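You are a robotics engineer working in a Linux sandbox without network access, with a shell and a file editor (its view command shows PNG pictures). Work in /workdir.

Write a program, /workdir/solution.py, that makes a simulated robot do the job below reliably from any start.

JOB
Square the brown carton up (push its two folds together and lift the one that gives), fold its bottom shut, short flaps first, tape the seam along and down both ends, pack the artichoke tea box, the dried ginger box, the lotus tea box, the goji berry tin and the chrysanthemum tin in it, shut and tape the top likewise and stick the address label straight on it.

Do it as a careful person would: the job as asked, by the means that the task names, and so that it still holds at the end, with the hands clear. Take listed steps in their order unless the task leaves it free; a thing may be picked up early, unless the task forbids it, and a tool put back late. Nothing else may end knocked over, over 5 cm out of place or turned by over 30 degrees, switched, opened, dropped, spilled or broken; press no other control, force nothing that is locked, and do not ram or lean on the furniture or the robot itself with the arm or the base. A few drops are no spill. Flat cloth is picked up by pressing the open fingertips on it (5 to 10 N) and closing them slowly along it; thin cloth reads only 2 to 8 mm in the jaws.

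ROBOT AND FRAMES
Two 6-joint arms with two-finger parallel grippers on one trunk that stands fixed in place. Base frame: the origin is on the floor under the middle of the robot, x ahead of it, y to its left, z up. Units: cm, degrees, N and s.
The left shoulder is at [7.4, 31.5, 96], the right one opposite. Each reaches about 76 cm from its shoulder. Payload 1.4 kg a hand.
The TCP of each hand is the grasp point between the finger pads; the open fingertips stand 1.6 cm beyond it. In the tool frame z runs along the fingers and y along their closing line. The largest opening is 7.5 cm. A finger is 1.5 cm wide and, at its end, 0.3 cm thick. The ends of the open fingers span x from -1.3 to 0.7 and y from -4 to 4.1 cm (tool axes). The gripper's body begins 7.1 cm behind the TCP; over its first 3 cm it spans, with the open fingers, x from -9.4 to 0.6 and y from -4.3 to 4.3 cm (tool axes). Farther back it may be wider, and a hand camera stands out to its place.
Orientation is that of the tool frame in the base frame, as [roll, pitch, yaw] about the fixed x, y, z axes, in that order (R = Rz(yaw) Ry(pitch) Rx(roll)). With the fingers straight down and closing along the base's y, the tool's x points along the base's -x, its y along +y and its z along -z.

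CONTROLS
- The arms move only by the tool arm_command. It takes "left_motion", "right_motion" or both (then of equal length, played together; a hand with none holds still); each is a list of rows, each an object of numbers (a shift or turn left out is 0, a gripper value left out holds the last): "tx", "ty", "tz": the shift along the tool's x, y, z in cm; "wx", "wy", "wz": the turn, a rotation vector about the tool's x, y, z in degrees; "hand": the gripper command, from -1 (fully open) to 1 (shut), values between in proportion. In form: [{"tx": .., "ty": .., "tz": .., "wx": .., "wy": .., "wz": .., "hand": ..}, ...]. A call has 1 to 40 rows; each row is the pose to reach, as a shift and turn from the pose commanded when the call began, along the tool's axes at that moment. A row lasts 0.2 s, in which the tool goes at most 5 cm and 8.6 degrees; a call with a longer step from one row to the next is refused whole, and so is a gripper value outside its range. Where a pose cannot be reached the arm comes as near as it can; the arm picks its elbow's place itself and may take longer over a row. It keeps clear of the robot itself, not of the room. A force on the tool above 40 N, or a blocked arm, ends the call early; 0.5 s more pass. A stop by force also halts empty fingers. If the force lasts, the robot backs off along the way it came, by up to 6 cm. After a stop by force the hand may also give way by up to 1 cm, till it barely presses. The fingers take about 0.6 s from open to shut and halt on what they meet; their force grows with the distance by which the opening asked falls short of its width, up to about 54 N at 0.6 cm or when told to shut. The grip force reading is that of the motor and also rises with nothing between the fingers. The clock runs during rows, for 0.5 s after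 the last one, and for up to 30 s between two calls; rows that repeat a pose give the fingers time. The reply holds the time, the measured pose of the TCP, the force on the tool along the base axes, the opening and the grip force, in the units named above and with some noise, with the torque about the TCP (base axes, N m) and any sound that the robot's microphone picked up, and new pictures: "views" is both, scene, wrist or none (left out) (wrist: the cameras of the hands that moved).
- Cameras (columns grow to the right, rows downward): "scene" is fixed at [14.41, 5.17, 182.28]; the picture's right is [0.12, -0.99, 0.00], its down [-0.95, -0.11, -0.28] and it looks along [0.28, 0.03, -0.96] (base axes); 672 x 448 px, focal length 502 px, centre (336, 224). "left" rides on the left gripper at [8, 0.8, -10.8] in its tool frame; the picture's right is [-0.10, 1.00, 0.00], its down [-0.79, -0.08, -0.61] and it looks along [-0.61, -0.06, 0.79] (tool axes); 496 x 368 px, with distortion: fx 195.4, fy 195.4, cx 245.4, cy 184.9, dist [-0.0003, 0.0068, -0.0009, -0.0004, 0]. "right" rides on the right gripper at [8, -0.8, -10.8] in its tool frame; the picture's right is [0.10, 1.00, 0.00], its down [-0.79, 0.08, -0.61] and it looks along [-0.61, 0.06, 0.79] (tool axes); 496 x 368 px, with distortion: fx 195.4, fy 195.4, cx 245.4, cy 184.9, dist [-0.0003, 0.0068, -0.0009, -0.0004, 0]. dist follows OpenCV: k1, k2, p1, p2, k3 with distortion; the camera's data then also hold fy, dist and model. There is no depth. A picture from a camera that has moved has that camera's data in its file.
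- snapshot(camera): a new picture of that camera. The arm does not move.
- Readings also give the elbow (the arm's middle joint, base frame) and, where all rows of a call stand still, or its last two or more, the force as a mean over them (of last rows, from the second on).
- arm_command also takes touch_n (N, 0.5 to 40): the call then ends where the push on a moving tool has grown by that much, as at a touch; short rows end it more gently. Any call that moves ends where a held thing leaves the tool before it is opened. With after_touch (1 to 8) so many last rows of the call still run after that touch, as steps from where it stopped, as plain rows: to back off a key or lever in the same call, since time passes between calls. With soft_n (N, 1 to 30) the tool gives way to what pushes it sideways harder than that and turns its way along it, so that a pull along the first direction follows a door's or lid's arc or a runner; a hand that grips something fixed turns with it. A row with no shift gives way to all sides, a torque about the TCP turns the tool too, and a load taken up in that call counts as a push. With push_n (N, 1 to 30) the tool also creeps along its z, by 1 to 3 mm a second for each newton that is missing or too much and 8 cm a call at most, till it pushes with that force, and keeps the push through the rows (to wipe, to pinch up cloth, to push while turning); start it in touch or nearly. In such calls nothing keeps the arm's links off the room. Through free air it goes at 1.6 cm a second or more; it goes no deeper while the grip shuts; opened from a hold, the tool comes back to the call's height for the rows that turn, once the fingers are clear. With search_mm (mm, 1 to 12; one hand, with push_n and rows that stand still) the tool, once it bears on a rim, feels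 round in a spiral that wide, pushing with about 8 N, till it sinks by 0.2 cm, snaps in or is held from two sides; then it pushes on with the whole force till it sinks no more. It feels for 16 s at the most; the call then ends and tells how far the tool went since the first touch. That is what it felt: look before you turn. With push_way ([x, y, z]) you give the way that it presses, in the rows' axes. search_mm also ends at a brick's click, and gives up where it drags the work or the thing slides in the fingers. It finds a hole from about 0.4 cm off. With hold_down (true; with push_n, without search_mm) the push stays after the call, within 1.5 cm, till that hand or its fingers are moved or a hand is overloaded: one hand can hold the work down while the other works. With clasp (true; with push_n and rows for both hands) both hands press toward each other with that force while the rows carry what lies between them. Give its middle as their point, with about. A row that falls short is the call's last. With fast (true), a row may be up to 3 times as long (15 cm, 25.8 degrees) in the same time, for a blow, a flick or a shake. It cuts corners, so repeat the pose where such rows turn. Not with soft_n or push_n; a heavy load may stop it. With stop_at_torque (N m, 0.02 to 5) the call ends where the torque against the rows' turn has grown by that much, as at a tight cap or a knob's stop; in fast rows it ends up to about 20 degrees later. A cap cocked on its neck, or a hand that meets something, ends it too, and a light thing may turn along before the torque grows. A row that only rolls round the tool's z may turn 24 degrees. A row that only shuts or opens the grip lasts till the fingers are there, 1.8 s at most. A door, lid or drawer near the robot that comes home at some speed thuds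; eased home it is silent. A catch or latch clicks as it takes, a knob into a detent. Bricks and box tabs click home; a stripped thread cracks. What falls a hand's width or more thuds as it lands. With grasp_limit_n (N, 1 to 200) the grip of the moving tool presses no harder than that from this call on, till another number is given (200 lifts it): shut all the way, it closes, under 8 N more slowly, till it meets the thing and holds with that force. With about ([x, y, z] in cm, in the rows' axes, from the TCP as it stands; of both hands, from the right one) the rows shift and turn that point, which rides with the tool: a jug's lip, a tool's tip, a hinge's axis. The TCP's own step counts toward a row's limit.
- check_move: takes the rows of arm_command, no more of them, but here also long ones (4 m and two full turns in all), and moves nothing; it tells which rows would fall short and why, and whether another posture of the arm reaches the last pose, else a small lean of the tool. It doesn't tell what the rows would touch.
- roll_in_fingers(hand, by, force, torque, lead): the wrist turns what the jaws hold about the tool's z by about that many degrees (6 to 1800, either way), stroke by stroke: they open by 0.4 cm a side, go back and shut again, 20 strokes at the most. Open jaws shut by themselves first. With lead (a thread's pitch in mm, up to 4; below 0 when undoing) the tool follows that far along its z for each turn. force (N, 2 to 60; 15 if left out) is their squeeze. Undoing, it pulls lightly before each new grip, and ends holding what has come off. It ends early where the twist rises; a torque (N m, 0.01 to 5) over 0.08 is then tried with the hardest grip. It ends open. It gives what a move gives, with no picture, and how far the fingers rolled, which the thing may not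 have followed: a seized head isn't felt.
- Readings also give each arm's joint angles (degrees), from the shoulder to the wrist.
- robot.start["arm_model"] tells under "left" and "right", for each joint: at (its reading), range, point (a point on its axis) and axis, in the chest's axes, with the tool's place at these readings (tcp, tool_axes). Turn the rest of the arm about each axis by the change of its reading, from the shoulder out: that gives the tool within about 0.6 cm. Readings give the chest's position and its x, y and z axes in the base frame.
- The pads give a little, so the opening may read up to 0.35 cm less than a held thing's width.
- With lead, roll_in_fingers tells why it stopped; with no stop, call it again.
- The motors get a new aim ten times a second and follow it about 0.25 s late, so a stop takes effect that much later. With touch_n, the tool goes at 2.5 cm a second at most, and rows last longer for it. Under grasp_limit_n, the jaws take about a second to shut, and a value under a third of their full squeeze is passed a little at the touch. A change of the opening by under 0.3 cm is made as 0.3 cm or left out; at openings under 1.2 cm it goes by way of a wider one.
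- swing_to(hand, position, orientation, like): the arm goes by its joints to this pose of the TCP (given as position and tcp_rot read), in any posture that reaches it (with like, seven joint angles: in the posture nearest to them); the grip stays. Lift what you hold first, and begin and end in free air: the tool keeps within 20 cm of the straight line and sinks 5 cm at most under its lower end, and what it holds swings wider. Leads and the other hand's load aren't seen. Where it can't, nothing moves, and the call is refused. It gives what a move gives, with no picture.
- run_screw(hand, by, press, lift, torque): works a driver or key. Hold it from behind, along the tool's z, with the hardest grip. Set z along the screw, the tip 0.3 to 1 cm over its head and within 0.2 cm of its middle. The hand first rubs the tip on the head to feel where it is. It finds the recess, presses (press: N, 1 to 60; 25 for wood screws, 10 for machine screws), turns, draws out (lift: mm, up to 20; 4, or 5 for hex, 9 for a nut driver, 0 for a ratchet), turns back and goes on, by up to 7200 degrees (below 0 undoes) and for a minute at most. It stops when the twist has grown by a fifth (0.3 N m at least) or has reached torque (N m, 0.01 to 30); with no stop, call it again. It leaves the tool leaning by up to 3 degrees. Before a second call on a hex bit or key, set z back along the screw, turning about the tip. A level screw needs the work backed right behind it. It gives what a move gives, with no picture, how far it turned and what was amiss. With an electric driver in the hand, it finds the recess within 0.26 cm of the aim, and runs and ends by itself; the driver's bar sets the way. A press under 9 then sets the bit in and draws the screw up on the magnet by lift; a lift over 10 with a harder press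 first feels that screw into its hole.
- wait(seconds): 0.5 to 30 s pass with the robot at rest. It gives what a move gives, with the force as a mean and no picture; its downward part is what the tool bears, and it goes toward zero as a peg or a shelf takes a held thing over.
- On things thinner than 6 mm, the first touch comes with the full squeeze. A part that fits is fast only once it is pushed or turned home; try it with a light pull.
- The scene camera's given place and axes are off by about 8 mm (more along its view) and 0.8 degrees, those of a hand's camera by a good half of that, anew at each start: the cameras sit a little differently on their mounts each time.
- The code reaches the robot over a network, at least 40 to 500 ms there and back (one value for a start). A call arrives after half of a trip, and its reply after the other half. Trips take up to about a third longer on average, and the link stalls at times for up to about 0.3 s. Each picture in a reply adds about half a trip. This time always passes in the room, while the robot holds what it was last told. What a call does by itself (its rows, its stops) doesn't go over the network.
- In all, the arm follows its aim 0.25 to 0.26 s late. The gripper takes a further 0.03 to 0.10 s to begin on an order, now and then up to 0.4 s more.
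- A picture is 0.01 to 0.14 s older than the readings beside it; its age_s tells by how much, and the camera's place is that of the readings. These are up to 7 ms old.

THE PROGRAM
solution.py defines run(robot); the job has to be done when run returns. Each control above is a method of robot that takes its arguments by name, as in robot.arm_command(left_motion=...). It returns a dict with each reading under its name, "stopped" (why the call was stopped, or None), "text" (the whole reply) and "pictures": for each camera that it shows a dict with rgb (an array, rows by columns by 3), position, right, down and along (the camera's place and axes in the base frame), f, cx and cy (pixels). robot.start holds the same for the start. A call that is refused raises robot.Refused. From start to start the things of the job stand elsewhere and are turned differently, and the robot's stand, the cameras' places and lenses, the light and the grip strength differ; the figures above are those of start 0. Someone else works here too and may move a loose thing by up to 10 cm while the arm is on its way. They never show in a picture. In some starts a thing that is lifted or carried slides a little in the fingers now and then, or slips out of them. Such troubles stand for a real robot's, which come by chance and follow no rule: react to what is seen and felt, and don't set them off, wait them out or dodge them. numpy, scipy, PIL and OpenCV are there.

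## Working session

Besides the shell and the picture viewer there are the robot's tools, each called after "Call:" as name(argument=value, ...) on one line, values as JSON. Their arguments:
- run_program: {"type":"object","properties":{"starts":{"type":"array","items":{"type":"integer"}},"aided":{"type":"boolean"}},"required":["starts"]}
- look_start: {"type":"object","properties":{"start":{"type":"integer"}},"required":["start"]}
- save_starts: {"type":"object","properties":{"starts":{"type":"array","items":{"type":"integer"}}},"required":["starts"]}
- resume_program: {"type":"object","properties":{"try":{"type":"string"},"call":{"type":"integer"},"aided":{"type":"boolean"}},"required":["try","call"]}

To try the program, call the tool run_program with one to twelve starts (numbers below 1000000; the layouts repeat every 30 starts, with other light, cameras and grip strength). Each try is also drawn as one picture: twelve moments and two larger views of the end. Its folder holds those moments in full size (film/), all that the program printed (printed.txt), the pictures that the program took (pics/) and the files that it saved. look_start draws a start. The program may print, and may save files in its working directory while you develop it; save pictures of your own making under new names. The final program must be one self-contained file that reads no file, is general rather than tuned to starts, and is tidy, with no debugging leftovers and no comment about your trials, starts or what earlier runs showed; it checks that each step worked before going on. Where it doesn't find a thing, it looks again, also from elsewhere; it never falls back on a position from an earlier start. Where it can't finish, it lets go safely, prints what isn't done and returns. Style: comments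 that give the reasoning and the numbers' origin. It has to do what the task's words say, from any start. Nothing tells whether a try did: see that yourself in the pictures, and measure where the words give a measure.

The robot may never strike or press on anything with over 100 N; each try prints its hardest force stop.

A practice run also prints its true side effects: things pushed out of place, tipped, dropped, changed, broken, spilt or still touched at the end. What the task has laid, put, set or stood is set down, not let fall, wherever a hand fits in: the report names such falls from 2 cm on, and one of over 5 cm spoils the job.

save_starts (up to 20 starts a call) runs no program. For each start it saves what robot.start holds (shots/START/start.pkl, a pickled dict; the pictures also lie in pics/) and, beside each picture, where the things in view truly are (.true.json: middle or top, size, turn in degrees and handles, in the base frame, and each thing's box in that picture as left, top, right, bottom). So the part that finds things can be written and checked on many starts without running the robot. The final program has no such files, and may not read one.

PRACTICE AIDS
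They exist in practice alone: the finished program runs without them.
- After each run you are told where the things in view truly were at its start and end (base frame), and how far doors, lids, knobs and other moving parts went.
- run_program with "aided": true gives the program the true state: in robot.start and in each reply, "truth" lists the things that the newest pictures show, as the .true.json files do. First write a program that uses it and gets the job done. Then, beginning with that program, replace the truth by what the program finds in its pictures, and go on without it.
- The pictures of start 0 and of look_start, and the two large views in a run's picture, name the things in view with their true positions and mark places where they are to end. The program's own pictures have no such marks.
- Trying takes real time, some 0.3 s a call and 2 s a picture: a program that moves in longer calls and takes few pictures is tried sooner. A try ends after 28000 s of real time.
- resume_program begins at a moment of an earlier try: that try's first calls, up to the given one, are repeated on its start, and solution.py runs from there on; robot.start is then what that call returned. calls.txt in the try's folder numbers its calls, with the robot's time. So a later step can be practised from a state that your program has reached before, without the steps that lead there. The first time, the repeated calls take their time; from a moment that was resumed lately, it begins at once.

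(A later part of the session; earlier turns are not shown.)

```bash
cd /workdir; cat src/e_fit.py
```

```text
# ---------------------------------------------------------------- finding things, and the arms' own errors

CAMERAS = ('scene', *SIDES)
GOODS_COLOURS = dict(zip(GOODS, ('green', 'orange', 'pink', 'red', 'yellow')))
SHAPES = {
    'table': [Part(prism(TABLE_OUTLINE, -2.9, 0), Pose(), 'wood'), Part(cuboid(16, 18, 6), Pose([51, -14, 3]), None)],  # with the ornament on it
    'instruction board': [Part(cuboid(*BOARD), BOARD_LEAN, 'white')],
    'tape gun': [Part(cylinder(3.8, -0.05, 0.05), Pose([-10.55, 5.85, 2.45]), 'red'), Part(cylinder(5.33, -2.4, 2.4), Pose([-10.55, 5.85, 0]), 'orange'),
                 Part(cuboid(12.9, 2, 2.85), Pose([-23, 3.1, 0]), 'red'), Part(cuboid(6.8, 4.4, 5.4), Pose([-2.1, 0.9, 0]), None)],
    'label feeder': [Part(cuboid(*FEEDER), Pose(), 'dark')],
    'address label': [Part(cuboid(*LABEL), Pose(), 'white')],
    **{name: [Part(cuboid(*BOX) if size is BOX else cylinder(TIN[0] / 2, -2, 2), Pose(), GOODS_COLOURS[name])] for name, size in GOODS.items()}}
# The pointed end of a finger, from its inner face, and the rest of the hand, which hides what lies behind it.
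FINGER = [(1.55, 0.6, -0.55, 0.26), (-0.7, 0.6, -2.25, 0.67), (-3.2, 0.6, -4, 1.64)]  # sections: z, x of the front and the rear, thickness
FINGERS = [(sign, Solid(np.array([corner for z, front, rear, thick in piece for corner in ((front, 0, z), (rear, 0, z), (front, sign * thick, z))])))
           for sign in (1, -1) for piece in zip(FINGER, FINGER[1:])]
PALM = Part(cuboid(10.2, 11.5, 14), Pose([-4.3, 0, -10.1]), None)


TINS = [name for name, size in GOODS.items() if size is TIN]
# Each thing's height over the table, and the turns to try in a search.
LOOSE = {'tape gun': (GUN_HALF, np.arange(-180, 180, 8)), 'address label': (LABEL_TOP - TABLE, np.arange(-84, 85, 12)),
         **{name: (BOARD_TOP - TABLE + 2, np.zeros(1) if name in TINS else np.arange(-90, 90, 15)) for name in GOODS}}
DRIFT = vec(0.2, 0.2, 0.2, 0.3, 0.3, 0.3)  # degrees by which a joint's error may differ from one look to the next


def moved(pose, by):
    """A pose shifted (cm) and turned about its own origin (degrees)."""
    return Pose(pose.p + by[:3], turn(by[3:6]) @ pose.R)


def on_table(shift, yaw, lift=0):
    """A doubt of a thing that stands on something."""
    return vec(shift, shift, lift, 0, 0, yaw)


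def carton_doubt(shift, yaw, shear=0.5, flaps=0):
    return np.r_[on_table(shift, yaw), shear, np.broadcast_to(flaps, 4)]


class Eyes:
    """Fits the outlines of known shapes to the pictures. One Kalman filter estimates all at once: the things'
    places, how each camera sits on its mount, and what the joints' readings are off by. A hand's camera
    sees its own fingers, so it ties the true fingertips to the things."""

    def __init__(self, robot, arms, world):
        self.robot, self.arms, self.world = robot, arms, world
        self.casts = {}
        self.mount = {s: arms.read[s].inv() @ View(s, robot.start['pictures'][s]).read for s in SIDES}
        self.skew = {name: np.zeros(6) for name in CAMERAS}
        self.slots, self.cov = {}, np.zeros((0, 0))
        self.views, self.seen = [], {}
        self.doubt('scene', (0.8, 0.8, 1.6, 0.8, 0.8, 0.8))
        for side in SIDES:
            self.doubt(side, (0.4, 0.4, 0.9, 0.5, 0.5, 0.5))
            self.doubt(side + ' arm', (0.8, 0.8, 0.8, 2, 2, 2))
        # The fingers start wide open, which tells how far away the camera sits.
        self.fit([View(s, robot.start['pictures'][s]) for s in SIDES], (14, 6, 4))

    # ------------------------------------------------------------ what is estimated

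    def doubt(self, name, sigma, anew=False):
        """Add to the uncertainty of something, or start it anew."""
        if name not in self.slots:
            self.slots[name] = len(self.cov) + np.arange(len(sigma))
            self.cov = np.pad(self.cov, (0, len(sigma)))
        slot = self.slots[name]
        if anew:
            self.cov[slot], self.cov[:, slot] = 0, 0
        self.cov[slot, slot] += np.square(sigma)

    def nudge(self, name, by):
        if name in CAMERAS:
            self.skew[name] = self.skew[name] + by
        elif name.endswith(' arm'):
            self.arms.fault[name[:-4]] = self.arms.fault[name[:-4]] + by
        elif name == 'carton':  # as any thing, and then its shear and its upper flaps
            carton = self.world.carton
            carton.place = moved(carton.place, by)
            floor, carton.shear = carton.floor, carton.shear + by[6]
            carton.place = floor @ Pose(-WIDE / 2 * cos(carton.shear) * Y)
            for wall, angle in zip(OUT, by[7:]):
                carton.flaps['upper', wall] += angle
        elif name in self.world.places:
            self.world.places[name] = moved(self.world.places[name], by)

    def parts(self, name):
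        world = self.world
        if name == 'carton':
            return [Part(cuboid(*2 * plate.half), plate.pose, 'card', name) for plate in world.carton.plates().values()] if world.carton else []
        if name in SIDES:
            place, half = self.arms.pose(name), self.arms.width(name) / 2
            shapes = [Part(solid, Pose(sign * half * Y), 'finger') for sign, solid in FINGERS] + [PALM]
        else:
            place, shapes = world.places[name], SHAPES[name]
            place = self.arms.pose(world.holder[name]) @ place if name in world.holder else place
        return [Part(part.solid, place @ part.pose, part.material, name) for part in shapes]

    def camera(self, view):
        nominal = view.read if view.name == 'scene' else self.arms.pose(view.name) @ self.mount[view.name]
        return nominal @ moved(Pose(), self.skew[view.name])

    def everything(self, view):
        """Only a hand's own camera is near enough to make out its fingers."""
        return [part for name in ['carton', *self.world.places] + [view.name] * (view.name in SIDES) for part in self.parts(name)]

    # ------------------------------------------------------------ fitting

    def take(self, *cameras):
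        arms, self.views = self.arms, []
        for name in cameras:
            reply = self.robot.snapshot(camera=name)
            trace(self.arms, 'snapshot', reply); dump(pic=name, n=DEV['n'], tag='', expect=expected(self.world))  #D
            view = View(name, reply['pictures'][name])
            if name in SIDES:  # the arm may have crept since its last reading
                arms.read[name] = view.read @ self.mount[name].inv()
            if name not in self.casts:
                self.casts[name] = view.colour_cast()
            view.cast = self.casts[name]
            self.hide_arms(view)
            self.views.append(view)
        return self.views

    def hide_arms(self, view):
        arms, camera = self.arms, self.camera(view)
        balls = np.vstack([arms.chain[s].body(arms.chain[s].solve([arms.pose(s)]), hand_balls(arms.width(s)))[0] for s in SIDES if s != view.name])
        view.hide(camera, balls, [part for s in SIDES for part in self.parts(s)])

    def rates(self, view):
        """How fast each part moves past the camera with each number of the filter, as a twist about the base's origin."""
        def frames(name):
            owners = {name, name[:-4], *(held for held, side in self.world.holder.items() if name == side + ' arm')}
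            return [self.camera(view)] + [part.pose for owner in present if owner in owners for part in self.parts(owner)], owners

        parts = self.everything(view)
        present, rates = list(dict.fromkeys(part.owner for part in parts)), np.zeros((len(parts), 6, len(self.cov)))
        for name, slot in self.slots.items():
            before, owners = frames(name)
            for k in np.flatnonzero(self.cov[slot, slot]):
                step = 0.01 * np.eye(len(slot))[k]
                self.nudge(name, step)
                after, _ = frames(name)
                self.nudge(name, -step)
                spins = np.array([b.R @ a.R.T for a, b in zip(before, after)])[:, [2, 0, 1], [1, 2, 0]]
                twists = np.c_[[b.p - a.p for a, b in zip(before, after)] - np.cross(spins, [a.p for a in before]), spins] / 0.01
                rates[[part.owner in owners for part in parts], :, slot[k]] = twists[1:]
                rates[:, :, slot[k]] -= twists[0]
        return rates

    def measure(self, view, rates, reach):
        """For each point of the outlines: how it moves with the filter's numbers, the edges near it, and how much it counts."""
        self.hide_arms(view)
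        parts = self.everything(view)
        outline = Outline(view, self.camera(view), parts)
        lever = np.c_[outline.outward, np.cross(outline.points, outline.outward)] * outline.scale[:, None]
        noise = np.hypot(0.7, 0.1 * outline.scale)  # pixels: the picture's, and a millimetre of the shapes'
        worth = 1 / (2 + np.bincount(outline.part)[outline.part] / 12)  # the points of one part err alike
        owners = np.array([part.owner for part in parts])[outline.part]
        return (np.einsum('ni,nij->nj', lever, rates[outline.part]), *outline.match(view, reach), noise, worth, owners, outline.inner)

    def fit(self, views, reaches=(26, 9, 4)):
        """Each point takes the edge that suits best, first loosely and then ever more strictly."""
        rates, total = [self.rates(view) for view in views], np.zeros(len(self.cov))
        for reach in reaches:
            slopes, offsets, strengths, noise, worth, owners, inner = map(
                np.concatenate, zip(*[self.measure(view, rate, reach) for view, rate in zip(views, rates)]))
            spread = np.minimum(((slopes @ self.cov) * slopes).sum(1), (reach / 2.2) ** 2)
            step = np.zeros(len(total))
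            for loose in (1, 1, 0.6, 0.35, 0.2, 0.1, 0.05, 0, 0):
                variance = noise ** 2 + loose * spread
                chances = strengths * np.exp(-(offsets - (slopes @ step)[:, None]) ** 2 / (3 * variance[:, None]))
                shares = chances / (0.12 + chances.sum(1, keepdims=True)) * (worth / variance)[:, None]
                gain = np.linalg.solve(np.eye(len(total)) + self.cov @ (slopes.T * shares.sum(1) @ slopes), self.cov)
                step = gain @ (slopes.T @ ((shares * offsets).sum(1) + shares.sum(1) * (slopes @ total))) - total
            total += step
            for name, slot in self.slots.items():
                self.nudge(name, step[slot])
        self.cov = (gain + gain.T) / 2
        found, counts = np.minimum(chances.max(1) / 0.35, 1), np.where(inner, 0.3, 1)
        self.seen = {name: (found @ (counts * (owners == name)), counts[owners == name].sum()) for name in set(owners)}

    def quality(self, name):
        """The share of a thing's outline that the last fit found, marked down where little of it is in view."""
        found, points = self.seen.get(name, (0, 0))
        return found / (points + 4)

    def evidence(self, name):
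        found, points = self.seen.get(name, (0, 0))
        return found - 0.35 * points

    def search(self, views, name, shifts, changes):
        """Move a thing to where its material lies within its outline and not beyond. Tries each change at each shift."""
        anchor, best = self.parts(name)[0].pose.p, (-np.inf, None)
        for change in changes:
            self.nudge(name, change)
            parts = self.parts(name)
            ways = shifts + (anchor - parts[0].pose.p) * (name != 'carton')
            scores, count = np.zeros(len(ways)), 1
            for view in views:
                camera = self.camera(view)
                outline = Outline(view, camera, parts, everywhere=True)
                outer = np.flatnonzero(~outline.inner)
                outer = outer[::len(outer) // 50 + 1]
                for material in set(outline.material[outer]):
                    pick = outer[outline.material[outer] == material]
                    within, beyond = (view.project(camera, ways[:, None] + outline.points[pick] + gap * outline.outward[pick]) for gap in (-0.8, 0.8))
                    clear = view.inside(within) & view.inside(beyond) & view.free(within) & view.free(beyond)
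                    scores += ((sample(view.map(material), within) ** 2 - sample(view.map(material), beyond) ** 2) * clear).sum(1)
                count += len(outer)
            self.nudge(name, -change)
            if scores.max() / count > best[0]:
                best = scores.max() / count, change + np.pad(ways[scores.argmax()], (0, len(change) - 3))
        self.nudge(name, best[1])

    def sweep(self, views, name, angles, within=200):
        """Search the table for a thing, wherever its material shows and no other thing accounts for that."""
        part = self.parts(name)[0]
        others = [other for other in self.everything(views[0]) if other.owner not in (name, 'label feeder', 'carton') and other.material != 'wood']
        points = self.world.places['table'] @ (grid(32, 54) + [30, -52, part.pose.p[2] - TABLE])
        shows = np.zeros(len(points), bool)
        for view in views:
            camera = self.camera(view)
            pixels = view.project(camera, points)
            like = sample(view.map(part.material), pixels.reshape(65, -1, 2))
            shows |= ((cv2.dilate(like, np.ones((3, 3))).ravel() > 0.7) & view.inside(pixels) & view.free(pixels)
                      & np.isinf(entries(others, camera.p, points).min(1)))
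        shifts, size = points[shows] - part.pose.p, len(self.slots[name])
        self.search(views, name, np.vstack([0 * X, shifts[np.linalg.norm(shifts, axis=1) < within]]), turns(angles, size))
        self.search(views, name, grid(1.5, 1.5, 0.5), turns((-6, -3, 0, 3, 6), size))

    def save(self):
        return self.world.carton.copy(), dict(self.world.places), dict(self.skew), dict(self.arms.fault), self.cov.copy(), self.seen

    def restore(self, state):
        self.world.carton, self.world.places, self.skew, self.arms.fault, self.cov, self.seen = state

    # ------------------------------------------------------------ looking

    def survey(self):
        """Find everything: the big things from above, which sets the hands' cameras right, and then the small
        ones in all pictures, since the arms hide some from above. Gives the names of those not found."""
        world, views = self.world, self.take(*CAMERAS)
        world.carton, world.places = None, {'table': spot(28, 50, 0)}
        self.doubt('table', on_table(2, 1.5), anew=True)
        self.search(views[:1], 'table', grid(16, 16), turns((0,)))
        middle = world.places['table'] @ Pose([25, -52, 0])
        world.places['instruction board'] = middle @ Pose(13 * X)
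        self.doubt('instruction board', on_table(1.5, 4), anew=True)
        self.search(views[:1], 'instruction board', grid(12, 12), turns(range(-16, 17, 4)))
        world.carton = Carton(middle @ Pose(-9 * X))
        self.doubt('carton', carton_doubt(1.5, 5), anew=True)
        self.sweep(views[:1], 'carton', range(-48, 49, 6))
        self.fit(views[:1])
        self.fit(views[1:])
        for name, (height, _) in LOOSE.items():
            world.places[name] = middle + height * Z
            self.find(views, name)
        self.fit(views, (12, 6, 4))
        return [name for name in ('table', 'carton', *LOOSE) if not self.sure(name)]

    def find(self, views, name, within=200):
        self.doubt(name, on_table(1.2, 8 * (name not in TINS), 0.3 * (name in GOODS)), anew=True)
        self.sweep(views, name, LOOSE[name][1] - (wrap(yaw_of(self.world.places[name]), 180) if name == 'address label' else 0), within)
        if name == 'address label':
            self.world.places['label feeder'] = self.world.places[name] @ FEEDER_PLACE
            self.doubt('label feeder', on_table(1.2, 5), anew=True)

    def sure(self, name):
        """Well matched, and by edges that fix its turn (the gun's round roll alone does not)."""
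        yaw = self.slots[name][5]
        return self.quality(name) > 0.42 and self.cov[yaw, yaw] < (5 if name in GOODS else 2) ** 2

    def place(self, name):
        return self.world.carton.rim if name == 'carton' else self.world.places[name]

    def look(self, name, cameras, search):
        """Fit everything from where it is believed to be. If a search puts the thing elsewhere, fit from there too, and keep the better."""
        views = self.take(*cameras)
        for side in SIDES:
            self.doubt(side + ' arm', DRIFT)
        for group in ([view for view in views if view.name == 'scene'], [view for view in views if view.name != 'scene']):
            if group:
                self.fit(group, (26, 8) if len(group) < len(views) else (26, 8, 4))
        if len(group) < len(views):
            self.fit(views, (4,))
        first, place, evidence = self.save(), self.place(name), self.evidence(name)
        search(views)
        shift, angle = self.place(name).gap(place)
        DEV['second'] = 0  #D
        if shift > 1.3 or angle > 8 or not self.sure(name):
            self.fit(views, (14, 7, 4))
            DEV['second'] = 1 + (self.evidence(name) > evidence)  #D
            if self.evidence(name) > evidence:
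                return self.sure(name)
        self.restore(first)
        return self.sure(name)

    def look_at(self, name, *cameras):
        """Someone may have moved it by 10 cm."""
        self.doubt(name, on_table(0.5, 4 * (name not in TINS)))
        return self.look(name, cameras, lambda views: self.find(views, name, 15))

    def look_at_carton(self, *cameras, span=4, shears=(), flaps=3):
        carton = self.world.carton
        doubt = carton_doubt(1, 4, 0.5 if carton.flaps['lower', 'near'] or carton.shear < 10 else 3, flaps)

        def search(views):
            changes = turns(np.arange(-5 * span, 5 * span + 1, 5), len(doubt))
            changes = np.vstack([changes + (shear - carton.shear) * np.eye(len(doubt))[6] for shear in (carton.shear, *shears)])
            self.search(views, 'carton', grid(span + 1, span + 1), changes)
            self.doubt('carton', doubt, anew=True)

        self.doubt('carton', doubt, anew=True)
        return self.look('carton', cameras or CAMERAS, search)


def grid(span_x, span_y, step=1.0):
    return np.array([(x, y, 0) for x in np.arange(-span_x, span_x + 0.01, step) for y in np.arange(-span_y, span_y + 0.01, step)])


def turns(angles, size=6):
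    return np.outer(angles, np.eye(size)[5])
```

```bash
cd /workdir; cat src/e_truth.py src/f_poses.py src/z_dev.py
```

```text
# ---------------- development layer: logs, truth-based eyes, resume ----------------
import json, time, os, pickle, base64, zlib, builtins
np.set_printoptions(suppress=True, linewidth=200)
_LOG = open('log.txt', 'w'); _DAT = open('dat.jsonl', 'w')
DEV = dict(n=0, T={}, new={}, pic=0)
def note(*a):
    _LOG.write(' '.join(map(str, a)) + '\n'); _LOG.flush()
def f1(v): return '(' + ' '.join('%.1f' % x for x in v) + ')'
def take(r):
    DEV['new'] = {t['name'].replace('brown carton ', ''): t for t in r.get('truth', [])}; DEV['T'].update(DEV['new'])
def dump(**kw):
    _DAT.write(json.dumps(kw, default=lambda a: a.tolist()) + '\n'); _DAT.flush()
def trace(arms, control, r):
    DEV['n'] += 1; take(r)
    extra = [l[:260] for l in r['text'].split('\n') if l and not l.startswith(('left_', 'right_', 'chest', 'clock', 'left joints', 'right joints', 'stopped')) and 'stops so far' not in l]
    if control != 'snapshot' and (extra or r['stopped']): note('   >>', DEV['n'], (r['stopped'] or '')[:200], *extra)
    dump(n=DEV['n'], control=control, r={k: v for k, v in r.items() if k not in ('pictures', 'text', 'arm_model')})
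def flaps():
    return ' '.join('%s=%.0f' % (''.join(w[0] for w in n.split()), t['now']) for n, t in DEV['T'].items() if 'now' in t and (n == 'back wall' and abs(t['now'] - 90) > 2 or 'flap' in n and abs(t['now']) > 3 and abs(t['now'] - 90) > 1.5))
def show(job, tag, *more):
    a, o = job.arms, '%d %s' % (DEV['n'], tag)
    for h in SIDES:
        e = a.tip(h) - a.goal[h] @ TIP
        if a.goal[h].gap(REST[h])[0] > 1: o += ' |%s%s' % (h[0], f1(job.carton.place.R.T @ e)) + (' w%.2f' % a.width(h) if .1 < a.width(h) < 7.3 else '')
    c = DEV['T'].get('brown carton')
    if c:
        k = job.carton; yaw = wrap(c['yaw'] + 90 - yaw_of(k.place), 180); second = k.flaps['lower', 'near'] > 45
        p = vec(*c['centre']) + k.place.R @ turn(yaw * Z) @ ((0 if k.lying else (-1 if second else 1) * 7.675) * X - 7.5 * cos(k.shear) * Y)
        o += ' D%s t%.0f' % (f1([*(k.place.inv() @ p)[:2], yaw]), c['tilt'])
    for m in more:
        if m in DEV['T']: t = DEV['T'][m]; o += ' %s y%.0f t%.0f' % (f1(job.carton.place.inv() @ vec(*t['centre'])), wrap(t['yaw'] - yaw_of(job.carton.place) - 90, 180), t['tilt'])
    note(o, flaps(), *more)
def expected(w):
    w = w.carton; return w and dict(p=w.place.p, yaw=yaw_of(w.place), lying=w.lying, shear=w.shear, flaps=list(w.flaps.values()))
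def fake(robot): return hasattr(type(robot), 'FAKE')


class TrueEyes:
    def __init__(s, robot, arms, world):
        s.robot, s.arms, s.world = robot, arms, world; take(robot.start)
    def snap(s, *cams, tag=''):
        seen = {}
        for c in cams:
            r = s.robot.snapshot(camera=c); trace(s.arms, 'snapshot', r); seen.update(DEV['new'])
            w = s.world.carton
            dump(pic=c, n=DEV['n'], tag=tag, expect=w and dict(p=w.place.p, yaw=yaw_of(w.place), lying=w.lying, shear=w.shear, flaps=list(w.flaps.values())))
        return seen
    def film(s): s.snap('scene', tag='film')
    def true_gun(s):
        t = DEV['T']['red tape gun']; return Pose(t['centre'], turn(t['yaw'] * Z)) @ Pose([14.1, -4.9, 0])
    def survey(s):
        s.snap('scene', 'left', 'right', tag='survey'); T, w = DEV['T'], s.world
        if not all(k in T for k in ('red tape gun', 'address label', 'brown carton', *GOODS)):
            s.arms.travel(left=Pose([32, 34, 100], tool(0, 10)), right=Pose([32, -24, 104], tool(0, 25))); s.snap('scene', 'left', 'right', tag='survey')
        w.gun = s.true_gun(); w.corner = spot(*(np.round((w.gun.p[:2] - [34.4, 14.9]) / 5) * 5 + [30, 48]), 0)
        for name in GOODS: s.set_good(name)
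        s.set_label(); w.carton = Carton(spot(42, -6, 0)); s.set_carton()
    def set_good(s, name):
        t = DEV['T'][name]; s.world.goods[name] = Pose(t['centre'], turn(t['yaw'] * Z))
    def set_label(s):
        t = DEV['T']['address label']; s.world.label = Pose(t['centre'], turn(wrap(t['yaw'] + 90, 180) * Z))
    def good(s, name): s.snap('scene', 'left', tag=name); s.set_good(name)
    def label(s): s.snap('scene', 'right', tag='label'); s.set_label()
    def gun(s): s.snap('scene', 'left', tag='gun'); s.world.gun = s.true_gun()
    def carton(s):
        seen = s.snap('scene', 'left', 'right', tag='carton')
        if fake(s.robot): return
        if 'brown carton' not in seen: note('   carton STALE'); return
        s.set_carton()
    def set_carton(s):
        T, c = DEV['T'], s.world.carton; t = T['brown carton']; old = c.place
        second = c.flaps['lower', 'near'] > 45
        yaw = yaw_of(c.place) + wrap(t['yaw'] + 90 - yaw_of(c.place), 180); R = turn(yaw * Z)
        for n in ('left wall', 'right wall', 'back wall'):
            if n in DEV['new'] or n in T and n == 'back wall': c.shear = 180 - T[n]['now'] if n == 'back wall' else T[n]['now']; break
        if second: c.shear = 90
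        if abs(wrap(t['tilt'] - (0 if c.lying else 90), 180)) > 15: raise Trouble('carton tilt %s' % t['tilt'])
        p = vec(*t['centre']) + R @ (-7.5 * cos(c.shear) * Y + (0 if c.lying else (-1 if second else 1) * (7.5 * sin(c.shear) + .175)) * X)
        c.place = spot(*p[:2], yaw)
        for wall, n in dict(left='left', right='right', near='back' if second else 'front', far='front' if second else 'back').items():
            k = '%s %s flap' % (n, 'top' if second else 'bottom')
            if k in T: c.flaps['upper', wall] = T[k]['now']
        note('%d  see' % DEV['n'], f1([*c.place.p[:2], yaw]), 'moved', f1([*(old.inv() @ c.place.p)[:2], yaw - yaw_of(old)]), 'z%.1f t%.0f' % (t['centre'][2], t['tilt']), flaps())


# ---------------------------------------------------------------- how the hands stand for each piece of work
# Each pose is given in the axes of what is worked on. The leans are those that keep the joints
# off their ends and the hand's body and camera off the flaps.

def tips(point, R, force=(0, 0, 0), at=None):
    return tip_at(vec(*point), R).pushing(force, at)


def dragging(floor, side, up=0):
    """A fingertip on the flat carton, near each end of its upper layer. Far out the hand has to
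    point ahead; near the robot its camera would then meet the base plate."""
    pitch = np.interp(floor.p[0], [35, 45], [0, 15])
    if side == 'left':
        return floor @ tips((2.5, 7, 0.85 + up), tool(0, pitch, -15))
    return floor @ tips((2.5, -19, 1.2 + up), tool(20, pitch, 15))


LEFT_FOLD, RIGHT_FOLD = vec(0, 11.26, 0.15), vec(0, -26.8, 0.4)  # fingertips against the flat carton's folds
SPACER = 1.45  # with this opening and the outer finger on the table, the inner one meets the right fold halfway up


def at_left_fold(point, push=0, down=0):
    return tips(point, tool(0, 8, -21), (0, -push, -down))


def at_right_fold(point, shear=FLAT, push=0, down=0, pitch=12):
    """The right fold swings about the far end of its wall."""
    return tips(point + WIDE * vec(0, cos(FLAT) - cos(shear), sin(shear) - sin(FLAT)), tool(0, pitch, 24), (0, push, -down))


def lifting(tilt, flap, along=4.5, hand=None, reach=0):
    """The right hand on the flap of the lying carton's upper wall, seen from the edge that the
    carton stands up about. The flap points at the robot (0) or up (90)."""
    hand = flap if hand is None else hand
    point = turn(tilt * Y) @ vec(-reach, 0, WIDE + 1.5 * CARD) + along * vec(-cos(flap), 0, sin(flap))
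    return tips(point, frame(vec(cos(hand), 0, -sin(hand)) * cos(30) + Y * sin(30), -vec(sin(hand), 0, cos(hand))))


def folding_short(side, angle, force=0, off=0):
    """A shut hand pushing a short flap (rim axes). Deeper in, it pushes nearer the hinge."""
    lean = 21 - angle / 11
    R = turn(-lean * X) @ tool(0, 33) if side == 'left' else turn(lean * X) @ tool(90, 20)
    along = max(4.6, 5.8 - 0.65 * (angle / 90) ** 2)
    return tips(on_flap(side, angle, along, 0.5 + off), R, -force * flap_normal(side, angle))


def holding_short(up=0, force=0):
    """The open left hand leans so that one fingertip presses the right flap down and the flank
    of the other the left flap. That spans 9.8 cm, and the gap between the flaps is 7.2."""
    R = turn(-25 * X) @ tool(0, 32)
    return Pose(vec(3.2, -5, up - 0.4) - R @ vec(0, -4.05, 1.6), R).pushing(-force * Z)


BOTH = 3.2  # the opening with which one hand holds both long flaps


def rolling(wall, angle, back=0, force=(0, 0, 0), hand=None):
    """A hand that pinches a flap and turns with it, so that nothing shoves the carton: the left one
    for the short flaps, the right one from the end for the long flaps. If it turns less than the
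    flap (hand), it is open and only its outer finger bears on the flap."""
    hand, opening = (angle, CARD) if hand is None else (hand, BOTH)
    upright, along = (tool(90, 52), -(8.9 + back / 2) * Y) if wall in ('near', 'far') else (tool(0, 33), (1 - back / 2) * X)
    face = on_flap(wall, angle, 5.7 + back, CARD / 2 + 0.3 * sin(angle - hand))
    return tips(face - opening / 2 * flap_normal(wall, hand) + along, turn(hand * np.cross(OUT[wall], Z)) @ upright, force)


def pressing(wall, angle=90, force=0):
    return rolling(wall, angle, 0, -force * flap_normal(wall, angle), 0)


def holding_near(up=0, force=0):
    return tips((-2.2, 3, 0.45 + up), tool(0, 50), -force * Z)


def bracing(y=-8, up=0, force=0):
    """The shut right hand steadies the carton from beside the seam."""
    return tips((6, y, 0.35 + up), tool(147 + (y + 8) * -2, 58), -force * Z)


GUN_GRIP = Pose([-18.5, 3.1, -1], frame([sin(10), 0, -cos(10)], -Y))  # the left hand in the gun's axes


def gun_over(y, z, lean):
    """The gun with its roller over the seam (rim axes); it lays tape toward +y, and the handle leans that way."""
    along = -Z * cos(lean) - Y * sin(lean)
    return Pose([0, y, z], np.column_stack([along, np.cross(-X, along), -X]))


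TOP, END = CARD / 2 + ROLLER_R, LONG / 2 + CARD + ROLLER_R  # the roller's middle on the top and on an end wall
TAIL = 5.3  # tape down each end, as on the instruction board
# The roller's way as (y, z, lean, push along y, push down). It rounds both corners a little
# wide, since a roller caught on a corner shoves the carton.
TAPE_RIGHT = [(-END, 1.3 - TAIL, -8, 4, 0), (-END, -0.8, -8, 4, 0), (-END, TOP + 0.9, -5, 0, 0)]
TAPE_TOP = [(-LONG / 2 + 0.3, TOP + 0.7, 0, 0, 0), (-LONG / 2 + 0.6, TOP, 0, 0, 5), (-5, TOP, 10, 1, 5), (2, TOP, 12, 1, 5),
            (LONG / 2 - 0.5, TOP, 30, 1, 5), (END + 0.9, TOP, 40, 0, 0)]
TAPE_LEFT = [(END + 0.9, -1, 48, 0, 0), (END, -1.2, 48, -4, 0), (END, -TAIL, 52, -4, 1)]


def clasping(side, force=0, off=0):
    """A fingertip against an end wall, seen from the point midway between the hands."""
    sign, swing = (1, 18) if side == 'left' else (-1, 55)
    back = vec(-cos(swing), 0, sin(swing))
    R = frame(-sign * Y * cos(60) - back * sin(60), np.cross(back, Y))
    return tips(sign * (LONG / 2 + CARD + 0.5 + off) * Y, R, -sign * force * Y)


# The clasp lies this far from the far wall and over the table: level with the carton's centre of
# gravity and 4.5 cm on this side of it, so that the lifted carton tips away by its own weight.
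CLASP_BACK, CLASP_UP = 12.4, 11.6


def laying_down(start, end):
    """The point between the hands while they lift the standing carton, tip it and let it down on its far wall."""
    first = start @ Pose([WIDE / 2 + CARD - CLASP_BACK, 0, CLASP_UP])
    foot = end @ Pose(-(HIGH / 2 + FLAP) * X)
    arc = [foot @ Pose(turn(tilt * Y) @ vec(-CLASP_BACK, 0, CLASP_UP), turn(hands * Y)) for tilt, hands in ((55, 45), (67, 48), (79, 50), (90, 50))]
    high = arc[0] + 1.6 * Z
    middle = first.toward(high, 0.4)
    return [first, first + 1.5 * Z, middle + (high.p[2] - 1.5 - middle.p[2]) * Z, high] + arc


FLOOR = 1.5 * CARD - HIGH  # of the upright carton, below its rim
# Places in the carton as (x, y, pitch), in two rows. The hand is 20 cm long in a 22 cm opening,
# so it reaches the ends pitched, with its camera toward the middle.
SLOTS = {'box': [(3.5, 6, 35), (3.5, -6, 35), (-3.5, 6.4, 35)], 'tin': [(-3.5, -7.2, 37), (-3.5, -1, 0)]}
GRIP_UP = 0.8  # the TCP over the middle of a thing


OVER_FLAPS = HIGH + FLAP + 1


def packing(slot, up=0):
    """The hand comes down in the middle. Below, it leans so that its outer finger runs along the wall."""
    x, y, pitch = slot
    share = np.interp(up, [5, 11], [1, 0])
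    lean = share * 8 * np.sign(x) + np.interp(up, [11, OVER_FLAPS], [0, 14])
    return Pose([share * x, y, FLOOR + BOX[2] / 2 + GRIP_UP + 0.3 + up], turn(-lean * Y) @ tool(90 * np.sign(y), pitch))


# The right hand's ways to pinch the label where it overhangs the feeder, in the label's axes, the most level first.
LABEL_GRIPS = [Pose([0.2 - LABEL[0] / 2, 0, 0], tool(yaw, pitch, 0, 90)) for pitch in (66, 58, 50) for yaw in (0, 12, -12, 24, -24)]
LABEL_PLACE = Pose([3.1, 0, CARD / 2], turn(90 * Z))  # beside the seam and along it (rim axes), as on the instruction board


def labelling(grip, up):
    """The hand that holds the label's near end so far over its place, while the far end lies there."""
    pitch = math.degrees(math.acos(-grip.R[2, 2]))
    free = LABEL[0] - 1.8
    back = free - math.sqrt(free ** 2 - min(up, 4) ** 2)
    return LABEL_PLACE @ Pose([1.8 - LABEL[0] / 2 + back, 0, 0.3 + up], turn((pitch - 64) * Y)) @ Pose((LABEL[0] / 2 - 1.8) * X) @ grip


def smoothing(along, across, up=0, force=0):
    """The shut left hand on the label."""
    return tips(LABEL_PLACE @ vec(along, across, 0.3 + up), tool(0, 30, -12), -force * Z)


def pack_state(job):
    def P(p): return p and [p.p.tolist(), p.R.tolist()]
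    a, w, c = job.arms, job.world, job.carton
    return dict(n=DEV['n'], T=DEV['T'], aim={s: P(a.aim[s]) for s in SIDES}, goal={s: P(a.goal[s]) for s in SIDES}, push={s: a.goal[s].push for s in SIDES},
                corner=P(w.corner), gun=P(w.gun), label=P(w.label), goods={k: P(v) for k, v in w.goods.items()}, home=P(job.gun_home),
                carton=c and [P(c.place), c.lying, c.shear, list(c.flaps.values())], eyes=getattr(job.eyes, 'state', lambda: None)(),
                model={k: DEV['start'][k] for k in ('arm_model', 'chest position')})
def unpack_state(job, d):
    def P(p): return p and Pose(p[0], np.array(p[1]))
    a, w = job.arms, job.world; DEV.update(n=d['n'], T=d['T'])
    for s in SIDES:
        a.aim[s], a.goal[s] = P(d['aim'][s]), P(d['goal'][s])
        if d['push'][s]: a.goal[s] = a.goal[s].pushing(*map(np.array, d['push'][s]))
    w.corner, w.gun, w.label, job.gun_home = P(d['corner']), P(d['gun']), P(d['label']), P(d['home']); w.goods = {k: P(v) for k, v in d['goods'].items()}
    if d['carton']: w.carton = Carton(P(d['carton'][0]), *d['carton'][1:3]); w.carton.flaps = dict(zip(w.carton.flaps, d['carton'][3]))
    if d.get('eyes'): job.eyes.restore(d['eyes'])
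class Resumed:
    def __init__(s, robot, model): s._r = robot; s.start = dict(robot.start, **model)
    def __getattr__(s, k): return getattr(s._r, k)
def run(robot):
    R = [r for r in globals().get('RESUME', []) if abs(r['clock'] - robot.start['clock']) < 8 and norm(vec(*r['right']) - robot.start['right_position']) < 1.5] if robot.start['clock'] > 1 else []
    R = R and min(R, key=lambda r: abs(r['clock'] - robot.start['clock']) + norm(vec(*r['right']) - robot.start['right_position']))
    if R: robot = Resumed(robot, R['state']['model'])
    DEV['start'] = robot.start; job = Job(robot)
    if R: unpack_state(job, R['state'])
    if fake(robot): robot.job = job
    t0 = time.process_time()
    try:
        for k, (name, step) in enumerate(job.steps()):
            if R and k < R['step']: continue
            if k >= globals().get('STOP', 99): break
            r = job.arms.reply
            dump(step=k, name=name, clock=r['clock'], right=r['right_position'], state=pack_state(job))
            note('== %d %s: call %d, clock %.0f, cpu %.1f' % (k, name, DEV['n'], r['clock'], time.process_time() - t0)); step()
        note('== end: call %d, clock %.0f, cpu %.1f' % (DEV['n'], job.arms.reply['clock'], time.process_time() - t0))
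    except Trouble as e:
        note('TROUBLE', e); job.eyes.film()
        if fake(robot): raise
    except Exception:
        import traceback; note(traceback.format_exc()[-1200:])
        if fake(robot): raise
```

```bash
cd /workdir; sed -n 1,270p src/g_job.py
```

```text
# ---------------------------------------------------------------- the job

REST = dict(left=Pose([27, 36, 102], tool(-35, 25)), right=Pose([27, -36, 102], tool(35, 25)))


class Job:
    def __init__(self, robot):
        self.world = World()
        self.arms = Arms(robot, self.world.obstacles)
        self.eyes = Eyes(robot, self.arms, self.world)
        self.gun_home, self.gun_grip = None, GUN_GRIP

    @property
    def carton(self):
        return self.world.carton

    def steps(self):
        return [('finding the things', self.survey),
                ('squaring the carton', self.square),
                ('standing it bottom up', self.stand_bottom_up),
                ('folding the bottom shut', self.fold_shut),
                ('taping the bottom', self.tape),
                ('laying it on its side', self.lay_down),
                ('standing it upright', self.stand_upright),
                ('packing', self.pack),
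                ('folding the top shut', self.fold_shut),
                ('taping the top', self.tape),
                ('sticking the label on', self.label)]

    def survey(self):
        self.arms.travel(opening=dict(left=0, right=0), **REST)
        self.eyes.survey()

    # ------------------------------------------------------------ where to work

    def ease(self, hands, shapes=(), hold=()):
        """How comfortable each of some plans is, in cm: the least gap between the room and the hands'
        poses, the carton's shapes or (on the table) the points in hold. hands: (side, balls, poses of each plan)."""
        blocks = self.world.room()
        eases = [self.arms.ease(side, [p for plan in plans for p in plan], blocks, balls).reshape(len(plans), -1).min(1)
                 for side, balls, plans in hands]
        if len(shapes):
            eases += [block.gap(np.array(shapes)) for block in blocks]
        if len(hold):
            eases.append(self.world.from_edge(np.array(hold)).min(1))
        return np.min(eases, axis=0)

    def best_place(self, ease, guess, spread=(3, 3, 5), pull=0.03):
        """A random search, ever finer, for a place that is comfortable (3 cm is plenty) and near the guess."""
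        guess = best = vec(*guess.p[:2], yaw_of(guess))
        for scale, count in ((2, 100), (1, 40), (0.6, 30), (0.35, 30), (0.2, 20)):
            tries = np.vstack([best, best + self.arms.dice.normal(0, scale, (count, 3)) * spread])
            eases = np.minimum(ease([spot(*t) for t in tries]), 3)
            pick = np.argmax(eases - pull * np.linalg.norm((tries - guess) * [1, 1, 0.4], axis=1))
            best = tries[pick]
        note('place', f1(best), 'ease %.1f' % eases[pick])  #D
        return spot(*best), eases[pick]

    def ease_at(self, places, hands, shape, hold=()):
        """The same for work whose poses, shape and footing are given in the axes of its place."""
        return self.ease([(side, balls, [[place @ p for p in poses] for place in places]) for side, balls, poses in hands],
                         [np.c_[place @ shape[:, :3], shape[:, 3]] for place in places],
                         [place @ np.array(hold) for place in places] if len(hold) else ())

    # ------------------------------------------------------------ squaring

    def ease_to_square(self, floors):
        return np.max([self.ease_to_push(floors, pitch) for pitch in (12, 26)], axis=0)

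    def ease_to_push(self, floors, pitch):
        right = [at_right_fold(RIGHT_FOLD - Y * (shear == FLAT), shear, pitch=pitch) for shear in (FLAT, 20, 45, 90)]
        hands = [('left', hand_balls(0), [at_left_fold(LEFT_FOLD + Y)]), ('right', hand_balls(SPACER), right)]
        shape = Carton(Pose(-WIDE / 2 * Y)).points()
        return self.ease_at(floors, hands, shape, [LEFT_FOLD - 2 * X, RIGHT_FOLD - 2 * X])

    def ease_to_overbend(self, floors):
        edge = Pose((HIGH / 2 + FLAP) * X)
        hands = [('left', hand_balls(0), [at_left_fold(LEFT_FOLD + Y)]),
                 ('right', hand_balls(SPACER), [at_right_fold(RIGHT_FOLD, shear) for shear in (90, 135)]),
                 ('right', hand_balls(5), [edge @ lifting(0, 0, along, 30, HIGH + FLAP) for along in (4.3, 10.5)])]
        shape = np.vstack([Carton(Pose(-WIDE / 2 * cos(shear) * Y), shear=shear).points() for shear in (90, 135)])
        return self.ease_at(floors, hands, shape, [LEFT_FOLD - 4 * X, -LEFT_FOLD - 4 * X])

    def square(self):
        for force in (17, 22, 27):
            if self.carton.shear < 30:
                self.drag_into_place()
                self.push_folds(force)
            if abs(self.carton.shear - 90) < 12:
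                return
        raise Trouble('the carton does not stay square')

    def drag_into_place(self):
        """The hands need room beside both folds."""
        arms = self.arms
        goal, best = self.best_place(self.ease_to_square, self.carton.floor.toward(spot(41, -1, 0), 0.5))
        for _ in range(4):
            floor = self.carton.floor
            if self.ease_to_square([floor])[0] > min(0.6 * best, best - 0.3, 1.5):
                return
            arms.travel(opening=dict(left=0, right=0), **{s: dragging(floor, s, 7) for s in SIDES})
            self.eyes.carton()
            floor = self.carton.floor
            way = self.drag_way(floor, goal)
            arms.move(**{s: [dragging(floor, s, 2), dragging(floor, s, -0.6)] for s in SIDES}, speed=10)
            pressed = {s: [dragging(floor, s).pushing(-4.5 * Z)] for s in SIDES}
            for place in way:
                for s in SIDES:
                    pose = dragging(place, s)
                    slide = pose.p - pressed[s][-1].p
                    pressed[s].append(pose.pushing(2.4 * slide / max(norm(slide), 0.3) - 4.5 * Z))
            arms.move(**pressed, speed=8, spin=15)
            arms.move(**{s: [Pose(arms.pose(s).p, arms.goal[s].R) + up * Z for up in (0, 7)] for s in SIDES})
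            self.carton.place = goal @ Pose(-WIDE / 2 * Y)
            self.eyes.carton()

    def drag_way(self, start, goal):
        """Straight, or round a corner if the flat carton would brush something."""
        shape, ways = Carton(Pose(-WIDE / 2 * Y)).points(), []
        for along_x, along_y, turned in ((0.5, 0.5, 0.5), (1, 0, 0), (1, 0, 1), (0, 1, 0), (0, 1, 1), (0, 0, 1)):
            via = Pose(start.p + (goal.p - start.p) * [along_x, along_y, 0], start.toward(goal, turned).R)
            ways.append([start.toward(via, 0.5), via, via.toward(goal, 0.5), goal])
        eases = [min(self.ease_at(way, [], shape).min(), 1.5) for way in ways]
        return ways[int(np.argmax(eases))]

    def push_folds(self, force):
        """Push the folds together and lift the right one; then bend the walls past square, as they spring back."""
        arms, floor = self.arms, self.carton.floor
        pitch = max((12, 19, 26), key=lambda pitch: min(self.ease_to_push([floor], pitch)[0], 2))
        note('pitch', pitch, '%.1f' % self.ease_to_push([floor], pitch)[0])  #D

        def both(floor, left, right, shear, push, down=0):
            return dict(left=floor @ at_left_fold(left, push, 2), right=floor @ at_right_fold(right, shear, push, down, pitch))

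        def tip(side):
            return floor.inv() @ arms.tip(side)

        def back_off():
            arms.move(left=[floor @ at_left_fold(left + Y + up * Z) for up in (0.5, 7)],
                      right=[floor @ at_right_fold(right - Y + up * Z, pitch=pitch) for up in (0.5, 7)], speed=10)
            self.eyes.carton()

        left, right = LEFT_FOLD + Y, RIGHT_FOLD - Y
        arms.travel(opening=dict(left=0, right=SPACER), left=floor @ at_left_fold(left + 6 * Z), right=floor @ at_right_fold(right + 6 * Z, pitch=pitch))
        self.eyes.carton()
        floor = self.carton.floor
        arms.move(left=[floor @ at_left_fold(left + up * Z) for up in (2, -0.9)],
                  right=[floor @ at_right_fold(right + up * Z, pitch=pitch) for up in (2, -0.9)], speed=4)
        left, right = vec(*LEFT_FOLD[:2], tip('left')[2]), vec(*RIGHT_FOLD[:2], tip('right')[2])
        show(self, 'landed', f1(left), f1(right))  #D
        if left[2] > LEFT_FOLD[2] + 0.5 or right[2] > RIGHT_FOLD[2] + 0.6 + 0.7 * sin(pitch):
            return back_off()
        arms.move(**both(floor, left, right, FLAT, 3, 2), speed=5)
        arms.move(**both(floor, left, right, FLAT, 6), speed=5)
        left, right = tip('left'), tip('right')
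        show(self, 'touch', f1(left), f1(right))  #D
        span = norm(left - right)
        for shear, push in ((10, 10), (11, force), (20, 0.7 * force), (35, 8)):
            arms.move(**both(floor, left, right, shear, push, push * sin(shear) / 2.5), speed=6, rest=2 if shear < 20 else 0)
            show(self, 'th%d' % shear, 'span %.2f' % (span - norm(tip('left') - tip('right'))))  #D
            if span - norm(tip('left') - tip('right')) > 3:  # a finger has slipped over its fold
                break
        if not 0.9 < span - norm(tip('left') - tip('right')) < 3:  # the folds come 1.7 cm nearer if it has opened this far
            arms.move(**both(floor, left, right, FLAT, 2), speed=8)
            return back_off()
        rising = [both(floor, left, right, shear, push, down) for shear, push, down in ((55, 5.6, 3.6), (75, 4.8, 4.2), (90, 4.5, 4.6))]
        arms.move(**{s: [poses[s] for poses in rising] for s in SIDES}, speed=8)
        floor, _ = self.best_place(self.ease_to_overbend, floor)
        arms.move(left=floor @ at_left_fold(left, 5.5, 1), right=floor @ at_right_fold(right, 90, 3.5, 4.6), speed=6, spin=10)
        show(self, 'shift')  #D

        def leaning(shear, onward, inward):
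            return floor @ at_right_fold(right, shear, onward * sin(shear) + inward * cos(shear), inward * sin(shear) - onward * cos(shear))

        # From here the right hand's own weight on the wall keeps the carton from sliding.
        arms.move(left=floor @ at_left_fold(left, 2, 1), right=leaning(100, 2.5, 7), speed=6)
        arms.move(left=[floor @ at_left_fold(left + [0, 1, 1]), floor @ at_left_fold(left + [0, 4, 9])], speed=12)
        self.world.carton = Carton(floor @ Pose(-WIDE / 2 * cos(100) * Y), shear=100)
        arms.travel(left=REST['left'])
        arms.move(right=[leaning(shear, 2.5, inward) for shear, inward in ((112, 5), (125, 4), (135, 3.5))], speed=8)
        show(self, 'over')  #D
        arms.wait(8)  # the creases give a little more with time
        arms.move(right=[floor @ at_right_fold(right, shear, 0, down) for shear, down in ((125, 3), (112, 2), (100, 1.5), (90, 1))]
                  + [floor @ at_right_fold(right + [0, -4, 4], 90)], speed=8)
        self.world.carton = Carton(floor, shear=90)
        self.eyes.carton()

    # ------------------------------------------------------------ turning the carton

    def ease_to_work(self, places, upright):
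        """For all that is done to the standing carton."""
        carton = Carton(Pose(), lying=False, shear=90)
        carton.flaps['lower', 'near'] = 90 * upright
        rim, shut, gun = carton.rim, hand_balls(0), np.vstack([hand_balls(2.2), self.gun_balls()])
        edge = rim.inv() @ Pose(-(WIDE / 2 + CARD) * X)
        stood = [edge @ lifting(90, 87, along, reach=rim.p[2]) + 1.5 * X for along in (4.5, 9.5)]
        hands = [('left', shut, [folding_short('left', 0, off=2), holding_short(9.5), holding_near(), rolling('left', 40), rolling('right', 0, 4)]),
                 ('right', shut, [folding_short('right', 0, off=2), rolling('near', 0, 4), rolling('near', 60), rolling('far', 0, 4), rolling('far', 62),
                                  pressing('far'), bracing(up=3), bracing(0, 3)] + stood),
                 ('left', gun, [gun_over(y, z, lean) @ GUN_GRIP for y, z, lean, _, _ in (TAPE_RIGHT[0], TAPE_TOP[0], TAPE_TOP[-1], TAPE_LEFT[-1])])]
        if upright:
            hands.append(('left', shut, [packing(slot, up) for slot in SLOTS['box'] + SLOTS['tin'] for up in (0, 5, OVER_FLAPS)]))
        else:
            hands += [(s, shut, [rim.inv() @ laying_down(Pose(), Pose())[0] @ clasping(s, off=2)]) for s in SIDES]
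        gun, self.world.gun = self.world.gun, None  # it is in the hand when the hand is over its place
        with_gun = self.ease_at(places, [(s, b, [rim @ p for p in poses]) for s, b, poses in hands[2:3]], carton.points())
        self.world.gun = gun
        corners = [(-8.5, -4, 0), (0, -12, 0), (8.5, -12, 0)]  # the nearest corner may stand over the table's edge
        return np.minimum(with_gun, self.ease_at(places, [(s, b, [rim @ p for p in poses]) for s, b, poses in hands[:2] + hands[3:]],
                                                 carton.points(), corners))

    def gun_balls(self):
        return np.c_[self.gun_grip.inv() @ GUN_BALLS[:, :3], GUN_BALLS[:, 3]]

    def stand_bottom_up(self):
        self.stand_up(False)

    def stand_upright(self):
        self.stand_up(True)

    def stand_up(self, upright):
        """Lift the lying carton by its upper flap till it hangs, and set it down on its far end."""
        arms = self.arms
        place, _ = self.best_place(lambda places: self.ease_to_work(places, upright), spot(42, 1, -45), (2, 2, 3))
        beyond = HIGH / 2 + (CARD / 2 if upright else FLAP)
        reach = beyond + HIGH / 2
        arms.travel(opening=dict(right=5), left=REST['left'], right=self.carton.place @ Pose(beyond * X) @ lifting(0, 0, 10.5, 30, reach) + 2 * Z)
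        self.eyes.carton()
        start, end = self.carton.place @ Pose(beyond * X), place @ Pose(-(WIDE / 2 + CARD - 1.2) * X)
        arms.move(right=start @ lifting(0, 0, 4.3, 30, reach), speed=8)
        arms.move(right=start @ lifting(0, 15, 4.3, 30, reach), opening=dict(right=2), speed=8)
        arms.move(right=start @ lifting(0, 30, reach=reach), opening=dict(right=0), rest=3)
        show(self, 'pinch')  #D
        if not 0.1 < arms.width('right') < 0.8:
            raise Trouble('the flap is not between the fingers')
        over = math.degrees(math.atan2(reach, WIDE + 1.5 * CARD))  # at this tilt the hand is right over the edge
        arms.move(right=[start.toward(end @ Pose(-2 * X), share) @ lifting(over * share, 30 + 57 * share, reach=reach) for share in (0.33, 0.66, 1)]
                  + [end @ lifting(over + 9, 87, reach=reach) + 3 * Z], speed=10, rest=3)
        show(self, 'hang')  #D
        arms.move(right=[(end @ lifting(tilt, 87, reach=reach)).pushing(-1.5 * Z) for tilt in np.linspace(over + 15, 90, 4)], speed=8)
        show(self, 'down')  #D
        arms.move(right=end @ lifting(90, 87, reach=reach), opening=dict(right=2.5), rest=3)
        arms.move(right=end @ lifting(90, 87, 9.5, reach=reach), speed=10)
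        self.carton.place, self.carton.lying = place, False
        self.eyes.carton()

    def ease_to_lay(self, start, ends):
        edge, reach = Pose((HIGH + CARD) / 2 * X), HIGH + CARD / 2
        ways = [laying_down(start, end) for end in ends]
        hands = [(s, hand_balls(0), [[point @ clasping(s) for point in way] + [way[-1] @ clasping(s, off=2)] for way in ways]) for s in SIDES]
        lying = self.carton.copy(place=Pose())
        lying.turn_over()
        lift = [('right', hand_balls(5), [edge @ lifting(0, 0, along, 30, reach) for along in (4.3, 10.5)])]
        feet = [(-HIGH / 2 - FLAP, y, 0) for y in (-8, 8)]
        return np.minimum(self.ease(hands), self.ease_at(ends, lift, lying.points(), feet))

    def lay_down(self):
        """Clasp the ends, lift, tip it away and let it down. The hands cannot turn all the way
        with it, so for the last third it stands on its edge and turns between them."""
        arms, start = self.arms, self.carton.place
        end, _ = self.best_place(lambda ends: self.ease_to_lay(start, ends), spot(start.p[0] + 7, start.p[1] - 6, -15))
        arms.travel(opening=dict(left=0, right=0), **{s: laying_down(start, end)[0] @ clasping(s, off=2.5) for s in SIDES})
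        self.eyes.carton()
        way = laying_down(self.carton.place, end)
        arms.move(**{s: [way[0] @ clasping(s, off=0.5), way[0] @ clasping(s, 2), way[0] @ clasping(s, 9)] for s in SIDES}, speed=4, rest=2)
        show(self, 'clasp')  #D
        for k in range(1, len(way)):  #D
            arms.move(**{s: way[k] @ clasping(s, 9) for s in SIDES}, speed=7, spin=25); show(self, 'lay%d' % k)  #D
```

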